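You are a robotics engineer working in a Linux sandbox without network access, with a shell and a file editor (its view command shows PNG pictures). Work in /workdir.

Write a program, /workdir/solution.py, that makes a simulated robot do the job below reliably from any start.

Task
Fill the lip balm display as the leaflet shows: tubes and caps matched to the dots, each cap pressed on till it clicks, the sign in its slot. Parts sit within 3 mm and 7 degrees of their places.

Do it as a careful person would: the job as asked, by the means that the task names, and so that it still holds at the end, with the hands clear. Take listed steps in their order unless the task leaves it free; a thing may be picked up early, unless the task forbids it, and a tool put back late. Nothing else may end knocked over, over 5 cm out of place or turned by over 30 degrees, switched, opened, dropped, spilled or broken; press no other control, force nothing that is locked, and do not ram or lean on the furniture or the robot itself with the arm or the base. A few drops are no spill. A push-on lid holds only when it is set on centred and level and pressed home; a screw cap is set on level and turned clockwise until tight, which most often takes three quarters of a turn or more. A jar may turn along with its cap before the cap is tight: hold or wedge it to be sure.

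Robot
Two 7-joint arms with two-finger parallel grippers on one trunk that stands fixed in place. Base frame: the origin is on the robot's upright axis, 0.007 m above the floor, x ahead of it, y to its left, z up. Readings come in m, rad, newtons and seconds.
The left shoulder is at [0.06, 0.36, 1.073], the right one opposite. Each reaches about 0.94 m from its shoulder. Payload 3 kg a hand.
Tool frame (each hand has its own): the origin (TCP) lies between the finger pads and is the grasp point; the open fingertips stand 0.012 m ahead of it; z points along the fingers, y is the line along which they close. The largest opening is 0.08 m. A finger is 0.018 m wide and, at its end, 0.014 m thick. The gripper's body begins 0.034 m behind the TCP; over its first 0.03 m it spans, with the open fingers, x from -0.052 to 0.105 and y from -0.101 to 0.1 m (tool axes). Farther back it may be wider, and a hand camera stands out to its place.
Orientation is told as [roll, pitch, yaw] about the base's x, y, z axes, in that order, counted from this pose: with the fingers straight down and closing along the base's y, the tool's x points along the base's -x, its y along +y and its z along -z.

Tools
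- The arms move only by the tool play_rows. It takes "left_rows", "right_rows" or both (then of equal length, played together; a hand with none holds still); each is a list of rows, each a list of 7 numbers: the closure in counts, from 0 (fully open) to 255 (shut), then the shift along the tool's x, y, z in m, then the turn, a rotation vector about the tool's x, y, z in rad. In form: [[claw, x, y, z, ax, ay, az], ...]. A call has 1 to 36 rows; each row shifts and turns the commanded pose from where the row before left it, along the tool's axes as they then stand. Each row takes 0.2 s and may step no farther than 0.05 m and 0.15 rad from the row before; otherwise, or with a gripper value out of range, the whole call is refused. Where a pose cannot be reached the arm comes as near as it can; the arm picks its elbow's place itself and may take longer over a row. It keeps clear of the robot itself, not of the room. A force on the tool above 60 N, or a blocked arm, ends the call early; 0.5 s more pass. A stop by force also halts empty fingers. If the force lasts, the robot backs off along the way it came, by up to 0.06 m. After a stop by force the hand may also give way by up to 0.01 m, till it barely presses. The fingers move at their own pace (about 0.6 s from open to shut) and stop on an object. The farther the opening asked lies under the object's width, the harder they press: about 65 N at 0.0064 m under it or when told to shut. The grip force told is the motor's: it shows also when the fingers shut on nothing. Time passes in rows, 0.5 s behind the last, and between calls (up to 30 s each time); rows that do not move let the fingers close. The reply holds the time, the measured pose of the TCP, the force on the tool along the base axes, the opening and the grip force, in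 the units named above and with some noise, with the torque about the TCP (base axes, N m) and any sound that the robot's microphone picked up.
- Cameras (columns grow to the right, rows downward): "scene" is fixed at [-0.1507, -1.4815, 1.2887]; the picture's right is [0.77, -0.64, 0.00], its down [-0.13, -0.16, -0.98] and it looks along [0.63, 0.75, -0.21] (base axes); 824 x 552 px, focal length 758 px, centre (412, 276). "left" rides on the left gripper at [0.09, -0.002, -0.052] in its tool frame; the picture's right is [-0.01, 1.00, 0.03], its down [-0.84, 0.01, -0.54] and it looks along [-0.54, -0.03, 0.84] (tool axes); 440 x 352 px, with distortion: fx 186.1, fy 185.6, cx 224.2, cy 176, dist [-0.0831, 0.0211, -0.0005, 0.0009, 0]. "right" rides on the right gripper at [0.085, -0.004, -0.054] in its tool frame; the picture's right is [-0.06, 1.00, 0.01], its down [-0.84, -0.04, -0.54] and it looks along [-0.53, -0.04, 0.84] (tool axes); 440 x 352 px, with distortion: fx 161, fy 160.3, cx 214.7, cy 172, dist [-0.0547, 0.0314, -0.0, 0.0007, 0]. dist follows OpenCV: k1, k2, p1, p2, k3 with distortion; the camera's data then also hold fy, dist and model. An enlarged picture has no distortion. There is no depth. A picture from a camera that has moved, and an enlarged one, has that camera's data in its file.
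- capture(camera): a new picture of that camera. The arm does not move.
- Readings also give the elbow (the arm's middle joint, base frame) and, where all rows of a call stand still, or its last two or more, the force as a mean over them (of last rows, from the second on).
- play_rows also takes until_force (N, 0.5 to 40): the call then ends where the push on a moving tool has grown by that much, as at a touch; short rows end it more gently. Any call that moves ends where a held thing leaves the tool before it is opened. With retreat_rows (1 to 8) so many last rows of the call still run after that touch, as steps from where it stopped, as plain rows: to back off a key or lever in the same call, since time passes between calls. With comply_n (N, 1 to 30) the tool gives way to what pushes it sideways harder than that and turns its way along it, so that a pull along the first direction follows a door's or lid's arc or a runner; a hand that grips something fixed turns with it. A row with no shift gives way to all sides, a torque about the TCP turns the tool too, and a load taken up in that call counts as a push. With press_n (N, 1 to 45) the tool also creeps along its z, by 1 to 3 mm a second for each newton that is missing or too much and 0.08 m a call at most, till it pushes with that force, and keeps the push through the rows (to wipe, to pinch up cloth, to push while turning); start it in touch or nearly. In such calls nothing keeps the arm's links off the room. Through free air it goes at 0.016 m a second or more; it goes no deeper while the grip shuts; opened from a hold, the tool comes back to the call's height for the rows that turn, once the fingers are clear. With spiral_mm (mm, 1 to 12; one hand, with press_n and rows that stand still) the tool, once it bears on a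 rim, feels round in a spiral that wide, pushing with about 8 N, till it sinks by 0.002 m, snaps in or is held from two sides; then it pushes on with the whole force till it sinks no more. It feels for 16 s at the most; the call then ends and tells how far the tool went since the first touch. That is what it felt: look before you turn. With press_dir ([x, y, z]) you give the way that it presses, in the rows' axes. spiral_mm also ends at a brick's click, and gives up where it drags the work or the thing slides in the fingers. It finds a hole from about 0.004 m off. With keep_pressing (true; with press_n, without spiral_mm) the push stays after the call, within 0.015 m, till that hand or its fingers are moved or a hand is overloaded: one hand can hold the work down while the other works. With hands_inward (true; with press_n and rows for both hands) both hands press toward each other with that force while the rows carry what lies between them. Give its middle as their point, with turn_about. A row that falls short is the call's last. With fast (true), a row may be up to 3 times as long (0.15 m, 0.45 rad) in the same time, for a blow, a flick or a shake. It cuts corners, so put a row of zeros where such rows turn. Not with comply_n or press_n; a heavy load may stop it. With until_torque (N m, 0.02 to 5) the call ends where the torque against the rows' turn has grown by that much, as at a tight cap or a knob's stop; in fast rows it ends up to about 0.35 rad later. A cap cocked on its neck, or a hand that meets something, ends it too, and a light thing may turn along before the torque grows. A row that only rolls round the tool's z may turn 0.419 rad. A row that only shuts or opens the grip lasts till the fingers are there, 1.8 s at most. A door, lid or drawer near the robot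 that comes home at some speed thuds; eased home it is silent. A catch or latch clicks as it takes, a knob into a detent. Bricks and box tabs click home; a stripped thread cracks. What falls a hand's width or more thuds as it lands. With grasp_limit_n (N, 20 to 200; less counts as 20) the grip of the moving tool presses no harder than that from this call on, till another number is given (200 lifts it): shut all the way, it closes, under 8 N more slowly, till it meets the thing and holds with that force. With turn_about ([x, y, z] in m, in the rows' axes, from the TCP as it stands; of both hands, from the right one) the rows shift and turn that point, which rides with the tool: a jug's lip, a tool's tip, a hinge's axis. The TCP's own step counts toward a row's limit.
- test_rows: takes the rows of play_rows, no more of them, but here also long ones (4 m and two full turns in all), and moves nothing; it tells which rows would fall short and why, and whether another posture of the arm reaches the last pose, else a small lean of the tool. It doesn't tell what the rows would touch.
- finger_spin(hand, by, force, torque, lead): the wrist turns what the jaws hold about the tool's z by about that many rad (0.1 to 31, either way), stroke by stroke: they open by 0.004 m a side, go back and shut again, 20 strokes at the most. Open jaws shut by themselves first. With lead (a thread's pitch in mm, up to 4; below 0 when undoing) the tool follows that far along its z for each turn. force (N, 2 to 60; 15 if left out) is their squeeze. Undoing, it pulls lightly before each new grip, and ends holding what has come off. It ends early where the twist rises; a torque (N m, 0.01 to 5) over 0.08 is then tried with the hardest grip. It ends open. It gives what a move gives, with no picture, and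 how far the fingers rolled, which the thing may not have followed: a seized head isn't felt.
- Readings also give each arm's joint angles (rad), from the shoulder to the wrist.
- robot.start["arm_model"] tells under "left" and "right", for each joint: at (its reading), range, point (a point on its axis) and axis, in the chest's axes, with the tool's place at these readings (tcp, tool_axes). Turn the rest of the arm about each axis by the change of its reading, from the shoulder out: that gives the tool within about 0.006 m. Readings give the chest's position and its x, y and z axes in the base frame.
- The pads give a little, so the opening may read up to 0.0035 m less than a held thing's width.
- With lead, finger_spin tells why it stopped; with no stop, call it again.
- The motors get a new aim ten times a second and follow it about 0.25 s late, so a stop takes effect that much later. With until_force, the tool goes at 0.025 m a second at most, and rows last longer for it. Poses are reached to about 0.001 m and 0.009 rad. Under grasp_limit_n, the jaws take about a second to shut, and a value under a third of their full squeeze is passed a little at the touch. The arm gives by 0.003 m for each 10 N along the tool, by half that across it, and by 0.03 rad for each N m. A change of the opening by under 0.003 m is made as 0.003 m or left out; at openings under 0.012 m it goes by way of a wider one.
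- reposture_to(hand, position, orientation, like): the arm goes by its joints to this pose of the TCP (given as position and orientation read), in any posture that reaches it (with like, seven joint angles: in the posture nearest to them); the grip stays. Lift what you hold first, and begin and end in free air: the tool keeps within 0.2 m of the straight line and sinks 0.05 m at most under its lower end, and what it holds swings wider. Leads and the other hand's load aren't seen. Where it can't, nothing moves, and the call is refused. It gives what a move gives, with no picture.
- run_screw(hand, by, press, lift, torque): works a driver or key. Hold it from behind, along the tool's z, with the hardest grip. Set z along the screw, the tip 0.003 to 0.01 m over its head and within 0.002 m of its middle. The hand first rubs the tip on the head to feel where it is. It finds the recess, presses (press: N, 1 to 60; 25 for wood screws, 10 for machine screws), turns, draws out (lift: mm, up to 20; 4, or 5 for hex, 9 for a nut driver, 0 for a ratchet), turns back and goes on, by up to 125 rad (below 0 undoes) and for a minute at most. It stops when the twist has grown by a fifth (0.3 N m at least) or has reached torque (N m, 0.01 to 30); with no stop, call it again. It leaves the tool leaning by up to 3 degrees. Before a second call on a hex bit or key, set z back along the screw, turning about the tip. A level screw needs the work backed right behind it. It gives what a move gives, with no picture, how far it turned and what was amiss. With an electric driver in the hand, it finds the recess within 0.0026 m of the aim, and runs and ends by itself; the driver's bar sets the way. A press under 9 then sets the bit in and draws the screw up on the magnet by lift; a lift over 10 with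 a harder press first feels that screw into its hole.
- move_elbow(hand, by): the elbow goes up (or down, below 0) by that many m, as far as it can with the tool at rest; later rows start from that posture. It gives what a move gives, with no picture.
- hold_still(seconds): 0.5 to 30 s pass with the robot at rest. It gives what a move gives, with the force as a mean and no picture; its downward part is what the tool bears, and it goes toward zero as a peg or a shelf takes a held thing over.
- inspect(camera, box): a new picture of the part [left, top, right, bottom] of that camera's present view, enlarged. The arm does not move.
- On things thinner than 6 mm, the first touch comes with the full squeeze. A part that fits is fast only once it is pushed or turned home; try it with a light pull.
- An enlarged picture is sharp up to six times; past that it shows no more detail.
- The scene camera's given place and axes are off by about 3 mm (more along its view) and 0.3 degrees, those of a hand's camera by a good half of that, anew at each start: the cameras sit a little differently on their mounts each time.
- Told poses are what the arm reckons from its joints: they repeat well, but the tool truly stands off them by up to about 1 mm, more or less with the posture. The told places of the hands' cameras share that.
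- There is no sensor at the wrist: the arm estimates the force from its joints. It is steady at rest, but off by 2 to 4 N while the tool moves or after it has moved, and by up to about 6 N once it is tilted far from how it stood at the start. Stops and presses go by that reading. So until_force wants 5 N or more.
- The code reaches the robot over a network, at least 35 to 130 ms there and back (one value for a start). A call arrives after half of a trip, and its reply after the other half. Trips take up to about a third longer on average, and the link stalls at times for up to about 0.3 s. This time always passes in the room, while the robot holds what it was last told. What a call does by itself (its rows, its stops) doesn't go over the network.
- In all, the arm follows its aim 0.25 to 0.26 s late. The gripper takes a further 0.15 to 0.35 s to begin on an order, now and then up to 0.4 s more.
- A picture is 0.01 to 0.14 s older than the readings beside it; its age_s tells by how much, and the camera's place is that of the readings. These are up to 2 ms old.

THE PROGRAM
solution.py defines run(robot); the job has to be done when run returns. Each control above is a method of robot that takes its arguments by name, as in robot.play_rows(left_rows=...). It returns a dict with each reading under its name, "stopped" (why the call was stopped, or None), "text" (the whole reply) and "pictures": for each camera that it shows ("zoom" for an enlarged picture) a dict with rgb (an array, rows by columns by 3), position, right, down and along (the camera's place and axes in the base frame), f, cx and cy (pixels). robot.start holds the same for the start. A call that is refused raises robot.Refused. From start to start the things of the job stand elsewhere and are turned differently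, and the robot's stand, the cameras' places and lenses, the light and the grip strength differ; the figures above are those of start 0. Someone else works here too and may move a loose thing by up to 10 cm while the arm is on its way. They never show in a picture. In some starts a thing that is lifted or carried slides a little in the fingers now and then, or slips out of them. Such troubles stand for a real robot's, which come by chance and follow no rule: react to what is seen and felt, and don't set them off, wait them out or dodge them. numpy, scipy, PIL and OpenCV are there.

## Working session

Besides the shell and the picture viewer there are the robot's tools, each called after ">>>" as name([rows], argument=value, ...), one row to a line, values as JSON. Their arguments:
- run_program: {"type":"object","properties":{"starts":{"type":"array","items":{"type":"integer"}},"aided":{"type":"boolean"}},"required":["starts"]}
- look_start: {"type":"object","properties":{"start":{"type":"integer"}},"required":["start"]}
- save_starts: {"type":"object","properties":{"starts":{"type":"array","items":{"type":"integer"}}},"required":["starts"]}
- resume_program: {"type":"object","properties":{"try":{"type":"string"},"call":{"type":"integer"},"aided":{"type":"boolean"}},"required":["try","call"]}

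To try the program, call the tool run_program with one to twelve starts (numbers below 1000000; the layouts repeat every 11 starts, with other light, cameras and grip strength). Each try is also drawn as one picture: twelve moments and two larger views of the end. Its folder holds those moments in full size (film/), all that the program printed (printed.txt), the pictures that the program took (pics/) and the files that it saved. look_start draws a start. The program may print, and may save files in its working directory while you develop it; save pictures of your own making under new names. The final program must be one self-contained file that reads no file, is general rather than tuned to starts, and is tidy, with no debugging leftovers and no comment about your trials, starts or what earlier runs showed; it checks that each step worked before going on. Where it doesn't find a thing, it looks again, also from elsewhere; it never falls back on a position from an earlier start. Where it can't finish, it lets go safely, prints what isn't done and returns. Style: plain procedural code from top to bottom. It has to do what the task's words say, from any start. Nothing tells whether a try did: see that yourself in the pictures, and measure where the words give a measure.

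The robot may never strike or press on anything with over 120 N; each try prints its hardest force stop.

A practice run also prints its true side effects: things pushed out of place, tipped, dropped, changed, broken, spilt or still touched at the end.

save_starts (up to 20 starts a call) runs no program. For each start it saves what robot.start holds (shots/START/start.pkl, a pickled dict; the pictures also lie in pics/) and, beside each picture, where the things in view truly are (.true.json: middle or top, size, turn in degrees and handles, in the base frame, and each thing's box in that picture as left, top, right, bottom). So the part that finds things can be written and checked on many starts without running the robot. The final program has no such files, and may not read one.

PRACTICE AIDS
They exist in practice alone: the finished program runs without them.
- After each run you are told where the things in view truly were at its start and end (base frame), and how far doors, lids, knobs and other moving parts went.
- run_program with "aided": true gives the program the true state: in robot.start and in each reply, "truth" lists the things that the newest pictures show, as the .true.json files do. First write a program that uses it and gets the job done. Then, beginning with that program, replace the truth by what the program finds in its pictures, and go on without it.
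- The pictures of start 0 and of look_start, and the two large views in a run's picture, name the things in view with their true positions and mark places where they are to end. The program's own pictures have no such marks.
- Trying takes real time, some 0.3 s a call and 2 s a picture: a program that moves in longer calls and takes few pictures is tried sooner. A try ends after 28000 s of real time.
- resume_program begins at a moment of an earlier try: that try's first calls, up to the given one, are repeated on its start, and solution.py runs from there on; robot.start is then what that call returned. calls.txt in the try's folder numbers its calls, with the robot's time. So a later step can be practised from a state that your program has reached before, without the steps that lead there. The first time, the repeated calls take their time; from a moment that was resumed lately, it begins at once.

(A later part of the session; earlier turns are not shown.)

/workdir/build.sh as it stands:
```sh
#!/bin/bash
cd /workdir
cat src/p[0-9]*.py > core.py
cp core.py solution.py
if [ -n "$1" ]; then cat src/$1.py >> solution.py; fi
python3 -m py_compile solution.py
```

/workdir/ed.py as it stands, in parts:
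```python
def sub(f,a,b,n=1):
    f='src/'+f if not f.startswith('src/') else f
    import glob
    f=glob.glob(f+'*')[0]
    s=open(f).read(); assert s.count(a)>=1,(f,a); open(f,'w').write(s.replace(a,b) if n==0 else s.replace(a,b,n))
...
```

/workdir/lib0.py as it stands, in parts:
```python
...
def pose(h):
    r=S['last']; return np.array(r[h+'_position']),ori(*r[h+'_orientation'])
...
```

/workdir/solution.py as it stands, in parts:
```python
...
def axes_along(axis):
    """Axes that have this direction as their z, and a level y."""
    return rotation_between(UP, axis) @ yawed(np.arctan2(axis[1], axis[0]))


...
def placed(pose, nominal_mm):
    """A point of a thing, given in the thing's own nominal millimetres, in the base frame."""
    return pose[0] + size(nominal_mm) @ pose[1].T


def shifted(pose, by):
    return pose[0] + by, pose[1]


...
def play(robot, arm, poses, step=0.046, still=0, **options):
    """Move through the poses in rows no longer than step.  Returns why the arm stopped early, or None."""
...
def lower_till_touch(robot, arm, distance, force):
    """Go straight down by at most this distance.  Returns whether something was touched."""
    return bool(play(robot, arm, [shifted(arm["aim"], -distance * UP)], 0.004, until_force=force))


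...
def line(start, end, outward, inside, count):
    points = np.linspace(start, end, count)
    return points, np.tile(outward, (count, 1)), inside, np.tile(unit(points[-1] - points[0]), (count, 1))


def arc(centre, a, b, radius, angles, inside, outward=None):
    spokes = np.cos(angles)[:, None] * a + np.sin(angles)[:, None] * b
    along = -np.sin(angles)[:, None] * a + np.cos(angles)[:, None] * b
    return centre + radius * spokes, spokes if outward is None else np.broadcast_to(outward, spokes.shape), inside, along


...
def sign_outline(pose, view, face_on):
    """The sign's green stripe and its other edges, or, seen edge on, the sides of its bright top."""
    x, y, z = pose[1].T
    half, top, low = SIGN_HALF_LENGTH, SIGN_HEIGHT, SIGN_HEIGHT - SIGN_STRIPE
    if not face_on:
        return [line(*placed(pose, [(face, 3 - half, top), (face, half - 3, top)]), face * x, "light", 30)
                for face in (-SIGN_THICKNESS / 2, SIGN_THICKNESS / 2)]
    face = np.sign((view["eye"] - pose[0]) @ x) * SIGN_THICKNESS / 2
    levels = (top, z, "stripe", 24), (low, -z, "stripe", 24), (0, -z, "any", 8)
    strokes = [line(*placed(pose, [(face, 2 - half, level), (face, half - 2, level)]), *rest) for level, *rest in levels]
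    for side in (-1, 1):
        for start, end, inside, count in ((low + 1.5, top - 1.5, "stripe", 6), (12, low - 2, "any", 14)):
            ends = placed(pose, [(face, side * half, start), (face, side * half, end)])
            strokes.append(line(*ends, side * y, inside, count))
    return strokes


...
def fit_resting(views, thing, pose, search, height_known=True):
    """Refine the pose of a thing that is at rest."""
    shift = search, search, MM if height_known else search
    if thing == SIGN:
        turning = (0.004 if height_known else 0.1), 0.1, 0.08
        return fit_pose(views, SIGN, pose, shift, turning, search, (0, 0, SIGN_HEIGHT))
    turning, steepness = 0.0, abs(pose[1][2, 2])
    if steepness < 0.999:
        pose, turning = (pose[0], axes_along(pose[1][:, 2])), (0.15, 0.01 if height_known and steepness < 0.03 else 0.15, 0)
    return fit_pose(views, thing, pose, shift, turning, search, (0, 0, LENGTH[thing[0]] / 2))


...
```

```bash
cd /workdir && cat src/p8_sign.py src/p9_job.py
```

```text
# ---------------------------------------------------------------- putting in the sign

def pick_sign(robot):
    """Pinch the sign and draw it straight up.  If it binds in its holder, ease it to and fro."""
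    cost, arm, grasp, in_hand = plan_sign()
    if cost == np.inf:
        raise RuntimeError("no grasp was found for the sign")
    approach(robot, arm, SIGN, grasp, SIGN_PICK_OPENING)
    grip(robot, arm, SIGN, in_hand)
    pinch, backward = arm["aim"], world["loose"].pop(SIGN)[1][:, 0]
    for ease in (0, 0.003, -0.003, 0.006):
        start = shifted(pinch, ease * backward)
        play(robot, arm, [start, shifted(start, 0.018 * UP)], 0.004, still=2)
        if arm["width"] < 3.2 * MM and arm["at"][0][2] > pinch[0][2] + 0.014:
            return
    play(robot, arm, [pinch], 0.004)
    let_go(robot, arm, SIGN_PICK_OPENING)
    raise RuntimeError("the sign sticks in its holder")


def watch(robot, watcher, point):
    """Put the free hand's camera in front of the sign that has its lower edge at this point."""
    place = point + (-0.255, watcher["side"] * 0.11, 0.135)
    watcher["claw"] = 0
    travel(robot, watcher, (place, tool_axes(np.arctan2(*(point - place)[1::-1]), 0.25)))


def view_of_sign(robot, arm, pose):
    """A picture of the sign and the stand.  Its camera is shifted to agree with the stand's known pose."""
    view = look_at(robot, arm, [(STAND, world["stand"]), (SIGN, pose)], 0.008)
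    seen, share = fit_pose([view], STAND, world["stand"], 0.003, (0, 0, 0.01), 0.004)
    if share < 0.5:
        raise RuntimeError("the stand is not seen")
    view["eye"] = view["eye"] + seat_of(SIGN)[0] - placed(seen, (SLOT_X, 0, SLOT_TOP - SLOT_DEPTH))
    return view


def measure_sign_in_hand(arm, view):
    """Find from the front how the sign sits between the pads, which may have let it slide or turn."""
    before, hidden = held_pose(arm), hidden_test(SIGN)
    x, y, z = before[1].T

    def adjusted(pose, numbers):
        return shifted(turned_about(pose, arm["at"][0], numbers[2] * x), numbers[0] * y + numbers[1] * z)

    results = []
    for swing, slide in product((0, -10, 10, -20, 20, -32, 32), (0, -8, -16, 6)):
        start = adjusted(before, (0, slide * MM, swing * DEG))
        numbers, share, _ = fit_outline([view], lambda n, _: sign_outline(adjusted(start, n), view, True),
                                        (0.006, 0.005, 0.1), 0.01, hidden)
        results.append((share, adjusted(start, numbers)))
        if share > 0.7:
            break
    share, pose = max(results, key=lambda each: each[0])
    if share < 0.4:
        raise RuntimeError("the sign is not seen in the hand")
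    arm["in_hand"] = in_frame(arm["at"], pose)


def near_end(arm):
    """Which of the held sign's ends is on the side of the hand's camera: 1 for the left one, -1 for the right one."""
    return np.sign(arm["in_hand"][1][0, 1])


def measure_near_end(arm, view):
    """Correct the sign's place across its face by the end that the holding hand sees edge on."""
    before, end = held_pose(arm), near_end(arm) * SIGN_HALF_LENGTH
    x = before[1][:, 0]

    def outline(numbers, _):
        return [line(*placed(shifted(before, (numbers[0] + face * numbers[1]) * x), [(face, end, 1), (face, end, 6)]),
                     face * x, "light", 10) for face in (-1.2, 1.2)]

    if abs((view["eye"] - before[0]) @ before[1][:, 1]) > size(SIGN_HALF_LENGTH + 8):
        numbers, share, count = fit_outline([view], outline, (1.5 * MM, 0.2 * MM), 0.003, hidden_test(SIGN))
        if share > 0.7 and count > 12:
            arm["in_hand"] = in_frame(arm["at"], shifted(before, numbers[0] * x))


def corner_depths(robot, arm):
    """Look how deep in the slot the held sign's two lower corners are."""
    measure_sign_in_hand(arm, view_of_sign(robot, other_arm(arm), held_pose(arm)))
    ends = placed(held_pose(arm), [(0, -SIGN_HALF_LENGTH, 0), (0, SIGN_HALF_LENGTH, 0)])
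    return slot_entry(0, 0)[0][2] - ends[:, 2]


def hand_over(robot, giver):
    """Pass the sign to the other hand in free air."""
    taker = other_arm(giver)
    park(robot, taker)
    travel(robot, giver, tool_holding((np.array([0.69, 0, world["mat"]]), np.eye(3)), giver["in_hand"]))
    watch(robot, taker, held_pose(giver)[0])
    measure_sign_in_hand(giver, look_at(robot, taker, [(SIGN, held_pose(giver))], 0.025))
    park(robot, taker)
    _, in_hand = plan_take_over(giver)
    if in_hand is None:
        raise RuntimeError("there is no room for the other hand on the sign")
    grasp = tool_holding(held_pose(giver), in_hand)
    taker["claw"] = claw_for(SIGN_OPENING)
    travel(robot, taker, drawn_back(grasp, 0.05))
    play(robot, taker, [grasp], 0.004, until_force=8)
    if np.linalg.norm(taker["at"][0] - grasp[0]) > 4 * MM:
        raise RuntimeError("the other hand did not reach the sign")
    grip(robot, taker, SIGN, in_hand)
    let_go(robot, giver, SIGN_OPENING)
    move(robot, giver, [drawn_back(giver["aim"], 0.05)], 0.01)
    park(robot, giver)


def carry_sign(robot, arm):
    """Bring the held sign over its slot, with the other hand watching.  Returns the lean that the reach calls for."""
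    park(robot, other_arm(arm))
    for _ in range(3):
        cost, lean = best_lean(arm, arm["in_hand"], obstacles(seat_of(SIGN)[0], SIGN))
        if cost == np.inf:
            break
        travel(robot, arm, tool_holding(slot_entry(lean, 0), arm["in_hand"]))
        if check_stand(look_at(robot, arm, [(STAND, world["stand"])], 0.04)):
            move(robot, arm, [tool_holding(slot_entry(lean, -0.03), arm["in_hand"])], 0.02)
            watch(robot, other_arm(arm), seat_of(SIGN)[0])
            corner_depths(robot, arm)
            return lean
    raise RuntimeError("the slot is out of reach")


def enter_slot(robot, arm, lean, aside):
    """Put one corner into the slot, bring it to the slot's end, then level the sign and lower it.

    Returns whether it went in; if not, it is lifted clear again.
    """
    dip, depth = near_end(arm) * 4 * DEG, depth_at(lean)
    move(robot, arm, [tool_holding(slot_entry(lean, -0.008, dip, 0.003), arm["in_hand"])], 0.01)
    view = look_at(robot, arm, [(STAND, world["stand"])])
    if not check_stand(view):
        raise RuntimeError("the stand has moved")
    corner_depths(robot, arm)
    measure_near_end(arm, view)
    start = shifted(slot_entry(lean, -0.003, dip, 0.003), aside * world["stand"][1][:, 0])
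    move(robot, arm, [tool_holding(shifted(start, 0.002 * UP), arm["in_hand"])])
    corner = (0, near_end(arm) * SIGN_HALF_LENGTH, 0)
    play(robot, arm, [shifted(arm["aim"], placed(start, corner) - placed(held_pose(arm), corner))], still=2)
    as_aimed = in_frame(arm["aim"], slot_entry(lean, -0.003, dip, 0.003))

    def go(*entries, **options):
        play(robot, arm, [tool_holding(slot_entry(lean, *entry), as_aimed) for entry in entries], 0.004, **options)

    go((0.005, dip, 0.003), until_force=6)
    depths = corner_depths(robot, arm)
    if depths.max() > 2.5 * MM:
        go((0.005, dip, -0.8 * MM), (0.006, dip / 2, -0.8 * MM))
        go((min(depth, 0.009),), (depth + 0.003 * (lean < 4 * DEG),), until_force=7)
        depths = corner_depths(robot, arm)
        if depths.min() > 0.5 * depth and depths.max() > depth - 4 * MM:
            return True
    move(robot, arm, [shifted(arm["aim"], (max(depths.max(), 0) + 0.008) * start[1][:, 2])], 0.01)
    return False


def insert_sign(robot, arm):
    """Stand the held sign in its slot and let go."""
    lean = carry_sign(robot, arm)
    if not any(enter_slot(robot, arm, lean, aside * MM) for aside in (0, 0, -1.3, 1.3, -2.6, 2.6)):
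        raise RuntimeError("the sign would not go into its slot")
    world["loose"][SIGN] = held_pose(arm)
    let_go(robot, arm, SIGN_OPENING)
    move(robot, arm, [shifted(arm["aim"], 0.035 * slot_entry(lean, 0)[1][:, 2])], 0.01)


def confirm_sign(robot, watcher):
    """Look whether the sign stands right in its slot.  If not it stays a loose thing, to be taken again."""
    pose, share = fit_in_slot([view_of_sign(robot, watcher, world["loose"][SIGN])])
    if share < 0.45:
        raise RuntimeError("the sign is not seen in its slot")
    world["loose"][SIGN] = pose
    if is_in_place(SIGN, pose):
        del world["loose"][SIGN]
        world["done"].add(SIGN)


def stand_sign_down(robot, arm):
    """Lower the held sign onto a free place of the mat and let go."""
    tool = tool_holding((free_place(SIGN), np.eye(3)), arm["in_hand"])
    travel(robot, arm, tool)
    lower_till_touch(robot, arm, arm["aim"][0][2] - tool[0][2] + 0.005, 6)
    let_go(robot, arm, SIGN_OPENING)
    rise(robot, arm, 0.035)


# ---------------------------------------------------------------- the job

def is_finished(thing):
    return thing in world["done"] and (thing[0] != "cap" or thing in world["clicked"])


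def unfinished():
    """What is still to do in each of the leaflet's steps, leaving out the steps that are complete."""
    steps = [[thing for thing in step if not is_finished(thing)] for step in LEAFLET_STEPS]
    return [step for step in steps if step]


def work_on(robot, things):
    """Take one of these things a stage further toward its place."""
    holder = next((arm for arm in arms.values() if arm["held"]), None)
    unpressed = [thing for thing in things if thing in world["done"]]
    found = [thing for thing in things if thing in world["loose"]]
    if holder and holder["held"] == SIGN:
        at_slot, _ = best_lean(holder, holder["in_hand"], obstacles(seat_of(SIGN)[0], SIGN))
        if at_slot > least_slot_cost() + HANDOVER_COST:
            hand_over(robot, holder)
        else:
            insert_sign(robot, holder)
            confirm_sign(robot, other_arm(holder))
    elif holder and holder["held"] in things and holder["tries_left"]:
        holder["tries_left"] -= 1
        fit_part(robot, holder)
    elif holder:
        set_down(robot, holder)
    elif unpressed:
        press_cap(robot, unpressed[0])
    elif found == [SIGN] and angle_between(world["loose"][SIGN][1][:, 2], UP) < 25 * DEG:
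        pick_sign(robot)
    elif found == [SIGN]:
        recover_sign(robot)
    elif found:
        pick_part(robot, sorted(found, key=lambda thing: thing not in world["relayed"]))
    else:
        raise RuntimeError("not found: " + ", ".join(named(thing) for thing in things))


def draw_back(robot):
    """Lift both hands and take them back from the work."""
    for arm in sorted(arms.values(), key=lambda each: each["at"][0][0]):
        try:
            park(robot, arm)
        except (RuntimeError, robot.Refused) as trouble:
            print("Trouble while drawing back:", trouble)


def run(robot):
    # The mat's height and the kit's scale begin as rough guesses, which the first survey replaces.
    world.update(mat=0.75, scale=1.0, stand=None, table_edge=None, surveyed=False, far=0.0, clicks=0,
                 loose={}, done=set(), clicked=set(), relayed=[], missed=[], bumps=[], pushed=[])
    start_arms(robot)
    fewest_left, stages, troubles = np.inf, 0, 0
    while stages < 40 and troubles < 10:
        try:
            if not world["surveyed"]:
                for arm in arms.values():
                    if not arm["camera_shift"].any() and not arm["held"]:
                        calibrate_camera(robot, arm)
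                survey(robot)
            if not unfinished():
                break
            work_on(robot, unfinished()[0])
        except (RuntimeError, robot.Refused) as trouble:
            print("Trouble:", trouble)
            world["surveyed"], troubles = False, troubles + 1
            draw_back(robot)
        stages += 1
        if sum(map(len, unfinished())) < fewest_left:
            fewest_left, stages, troubles = sum(map(len, unfinished())), 0, 0
    for arm in arms.values():
        try:
            if arm["held"] == SIGN:
                stand_sign_down(robot, arm)
            elif arm["held"]:
                set_down(robot, arm)
        except (RuntimeError, robot.Refused) as trouble:
            print("Trouble while setting down:", trouble)
    draw_back(robot)
    missing = [named(thing) for step in unfinished() for thing in step]
    print("Not done: " + ", ".join(missing) if missing else "The display is filled.")
```

```bash
cd /workdir && cat src/p8_tfallen.py; cat ed.py
```

```text
# ---------------------------------------------------------------- a sign that has fallen over
# It is too thin to take off the mat.  So it is pushed, stripe first, along a lane that runs slantwise to the
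# table's front edge, till one corner sticks out and the right hand can pinch it by its faces.

def lane():
    """The middle and the axes of the sign as it lies at the lane's start, beside the stand."""
    return world["stand"][0] + (-0.07, -0.23, MM), yawed(-30 * DEG) @ turn([0, -90 * DEG, 0])


def off_lane(pose):
    """By what angle and distance the lying sign misses the lane."""
    _, aside, along = (middle_of(SIGN, pose) - lane()[0]) @ lane()[1]
    return abs(wrap(np.arctan2(*(lane()[1].T @ pose[1])[1:, 2]))), np.hypot(aside, min(along, 0.1 * along))


def pushes(pose):
    """The ways to shift the lying sign as (own cost, its poses on the way, the fingertips' path).

    It is pushed by an edge, off the middle for turning it.  If it lies on something it is dragged by its face.
    """
    middle, shares = middle_of(SIGN, pose), np.linspace(0, 1, 5)
    drag = np.outer(shares, 0.08 * unit((lane()[0] - middle) * (1, 1, 0)))
    options = [(0.1, [shifted(pose, each) for each in drag], middle + drag)]
    if placed(pose, bounds_of(SIGN))[:, 2].max() > world["mat"] + 0.007:
        return options
    halves = size((0, SIGN_HALF_LENGTH, SIGN_HEIGHT / 2))
    for axis, way, off, distance in product((1, 2), (-1, 1), (0, -0.4, 0.4, -0.8, 0.8), (0.02, 0.04, 0.07)):
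        inward = way * unit(pose[1][:, axis] * (1, 1, 0))
        lever = off * halves[3 - axis]
        tips = lever * np.cross(inward, UP) - (halves[axis] + 0.013) * inward + (world["mat"] - middle[2]) * UP
        poses, path = [], [middle + tips - 0.013 * inward]
        for gone in shares * distance:
            angle = lever * gone / (halves @ halves)
            shift = gone * yawed(angle / 2) @ inward
            poses.append(shifted(turned_about(pose, middle, angle * UP), shift))
            path.append(middle + shift + yawed(angle) @ tips)
        options.append((0.0, poses, np.array(path)))
    return options


def overlap(pose, spots):
    """How many of the spots the lying sign would run into."""
    local = np.abs((spots - middle_of(SIGN, pose)) * (1, 1, 0) @ pose[1][:, 1:])
    return np.sum(np.all(local < size((SIGN_HALF_LENGTH + 4, SIGN_HEIGHT / 2 + 4)), axis=1))


def plan_push(pose):
    """The push that brings the sign nearest to its lane: (cost, arm, the tool's path, where the sign ends)."""
    spots = obstacles(middle_of(SIGN, pose), SIGN)
    in_the_way, rated = np.concatenate([spots[:, :3], world["clutter"]]), []
    for own, poses, path in pushes(pose):
        angle, distance = off_lane(poses[-1])
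        crowding = max(overlap(each, in_the_way) for each in poses) - overlap(pose, in_the_way)
        repeats = sum(np.linalg.norm((start - path[0])[:2]) < 0.015 for start in world["pushed"])
        own += 0.15 * angle + distance + max(distance - 0.07, 0) + np.clip(0.001 * crowding, -0.05, 0.15)
        rated.append((own + 0.08 * repeats, poses[-1], path))
    best = np.inf, None, None, None
    for own, end, path in sorted(rated, key=lambda each: each[0]):
        for tilt, spin, arm in product((0, 15, -15, -30, -45), range(0, 360, 20), arms.values()):
            cost = own + 0.0002 * abs(tilt)
            if cost < best[0]:
                axes = tool_axes(spin * DEG, tilt * DEG)
                tools = [(point - axes @ (np.sign(tilt) * 0.006, 0, 0.0122), axes) for point in path]
                cost += 0.003 * max(pose_cost(arm, tool, 0.0, spots) for tool in tools)
                best = min(best, (cost, arm, tools, end), key=lambda each: each[0])
    return best


def slide_fingertips(robot, arm, path, width):
    """Set the fingertips down at the path's start and draw them along it.

    They press on the sign's face, but only skim the mat, which would come along under a push.
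    """
    make_ready(robot, arm, width)
    travel(robot, arm, path[0])
    move(robot, arm, [shifted(path[0], 0.025 * UP)], 0.03)
    world["pushed"].append(path[0][0])
    lower_till_touch(robot, arm, 0.031, 6)
    above = arm["at"][0][2] - path[0][0][2]
    if above > 0.006:
        raise RuntimeError("the fingertips met something on their way down")
    if np.linalg.norm(path[0][0] - middle_of(SIGN, world["loose"][SIGN])) < 0.03:
        path = [shifted(each, above * UP) for each in path[:1] * 3 + path]
        play(robot, arm, path, 0.005, still=1, press_n=5, press_dir=(-UP @ arm["aim"][1]).tolist())
    else:
        # Fingertips that came down beside the mat have to pass over its edge.
        path = [shifted(each, (above * (above > -3 * MM) + 0.7 * MM) * UP) for each in path]
        play(robot, arm, path, 0.005, until_force=7)
    arm["aim"] = arm["at"][0], arm["aim"][1]
    rise(robot, arm, 0.03)


def feel_table_edge(robot, arm, y):
    """The x of the table's front edge, found by a light touch with the shut fingers."""
    start = np.array([WORK_AREA[0][0], y, world["mat"] - 0.008]), tool_axes(0)
    make_ready(robot, arm, 0.0)
    travel(robot, arm, start)
    move(robot, arm, [shifted(start, 0.035 * UP)], 0.03)
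    if lower_till_touch(robot, arm, 0.035, 6) or not play(robot, arm, [shifted(start, (0.17, 0, 0))], 0.003, until_force=7):
        raise RuntimeError("the table's edge was not found")
    edge = arm["at"][0][0] + PAD_HALF_WIDTH * MM
    move(robot, arm, [shifted(arm["aim"], (-0.008, 0, 0)), shifted(arm["aim"], (-0.008, 0, 0.04))], 0.02)
    return edge


def pinch_overhang(robot, arm, grasp, in_hand):
    """Come in level from in front of the table and lift the sign by its corner."""
    park(robot, other_arm(arm))
    park(robot, arm)
    arm["claw"], start = claw_for(0.056), drawn_back(grasp, 0.04)
    travel(robot, arm, start)
    if lower_till_touch(robot, arm, arm["aim"][0][2] - start[0][2], 12) or play(robot, arm, [grasp], 0.004, until_force=8):
        raise RuntimeError("the hand met something at the table's edge")
    grip(robot, arm, SIGN, in_hand)
    del world["loose"][SIGN]
    park(robot, arm)


def recover_sign(robot):
    """Take the fallen sign one stage on: toward its lane, along it to the table's edge, or into the hand."""
    pose, arm = world["loose"][SIGN], arms["right"]
    middle, (_, axes), (angle, distance) = middle_of(SIGN, pose), lane(), off_lane(pose)
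    world["surveyed"] = False
    if angle > 15 * DEG or distance > 0.04:
        _, arm, path, end = plan_push(pose)
        if arm is None:
            raise RuntimeError("the fallen sign is out of reach")
        slide_fingertips(robot, arm, path, 0.0)
        world["loose"][SIGN] = end
        return
    forward, in_hand = axes[:, 2], grasp_at((0, 22 - SIGN_HALF_LENGTH, PINCH_HEIGHT), tool_axes(90 * DEG))
    in_lane = np.r_[middle[:2], world["mat"] + 2 * MM] - size(SIGN_HEIGHT / 2) * forward, axes
    grasp = tool_holding(in_lane, in_hand)
    if world["table_edge"] is None:
        world["table_edge"] = feel_table_edge(robot, arm, (grasp[0] + (0.52 - grasp[0][0]) * forward / forward[0])[1])
    to_go = (world["table_edge"] - 0.02 - grasp[0][0]) / forward[0]
    if to_go < 0.005:
        pinch_overhang(robot, arm, shifted(grasp, max(to_go, 0) * forward), in_hand)
    else:
        tips = in_lane[0] + 0.0102 * UP, tool_axes(-30 * DEG)
        slide_fingertips(robot, arm, [shifted(tips, each * forward) for each in (-0.032, to_go - 0.008)], 0.06)
        world["loose"][SIGN] = shifted(in_lane, to_go * forward)
def sub(f,a,b,n=1):
    f='src/'+f if not f.startswith('src/') else f
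    import glob
    f=glob.glob(f+'*')[0]
    s=open(f).read(); assert s.count(a)>=1,(f,a); open(f,'w').write(s.replace(a,b) if n==0 else s.replace(a,b,n))
def func(f,name,new):
    """replace top-level function `name` by the text new"""
    import glob,re
    f=glob.glob('src/'+f+'*')[0]; s=open(f).read()
    a=s.index(f'\ndef {name}(')+1
    m=re.search(r'\n\n\n(?=def |# ---)',s[a:]); b=a+m.start() if m else len(s)-1
    new=new.strip('\n')
    if not new: open(f,'w').write(s[:a]+s[b+3:]); return
    open(f,'w').write(s[:a]+new+s[b:])
```

```bash
cd /workdir && python3 - <<'EOF'
from ed import *
sub('p4',"""    return centre + radius * spokes, spokes if outward is None else np.broadcast_to(outward, spokes.shape), inside, along
""","""    outward = spokes if outward is None else np.broadcast_to(outward, spokes.shape)
    return centre + radius * spokes, outward, inside, along
""")
sub('p4',"""    strokes = [line(*placed(pose, [(face, 2 - half, level), (face, half - 2, level)]), *rest) for level, *rest in levels]
""","""    strokes = [line(*placed(pose, [(face, 2 - half, level), (face, half - 2, level)]), *rest)
               for level, *rest in levels]
""")
sub('p5',"""        pose, turning = (pose[0], axes_along(pose[1][:, 2])), (0.15, 0.01 if height_known and steepness < 0.03 else 0.15, 0)
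""","""        pose = pose[0], axes_along(pose[1][:, 2])
        turning = 0.15, 0.01 if height_known and steepness < 0.03 else 0.15, 0
""")
sub('p8_t',"""    if lower_till_touch(robot, arm, 0.035, 6) or not play(robot, arm, [shifted(start, (0.17, 0, 0))], 0.003, until_force=7):
""","""    blocked = lower_till_touch(robot, arm, 0.035, 6)
    if blocked or not play(robot, arm, [shifted(start, (0.17, 0, 0))], 0.003, until_force=7):
""")
sub('p8_t',"""    if lower_till_touch(robot, arm, arm["aim"][0][2] - start[0][2], 12) or play(robot, arm, [grasp], 0.004, until_force=8):
""","""    blocked = lower_till_touch(robot, arm, arm["aim"][0][2] - start[0][2], 12)
    if blocked or play(robot, arm, [grasp], 0.004, until_force=8):
""")
EOF
./build.sh && awk 'length>120' solution.py; python3 -m pyflakes solution.py 2>/dev/null; tail -5 solution.py; grep -n "truth\|debug\|open(" solution.py; cp solution.py plain_A.py
```

```text
        except (RuntimeError, robot.Refused) as trouble:
            print("Trouble while setting down:", trouble)
    draw_back(robot)
    missing = [named(thing) for step in unfinished() for thing in step]
    print("Not done: " + ", ".join(missing) if missing else "The display is filled.")
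```

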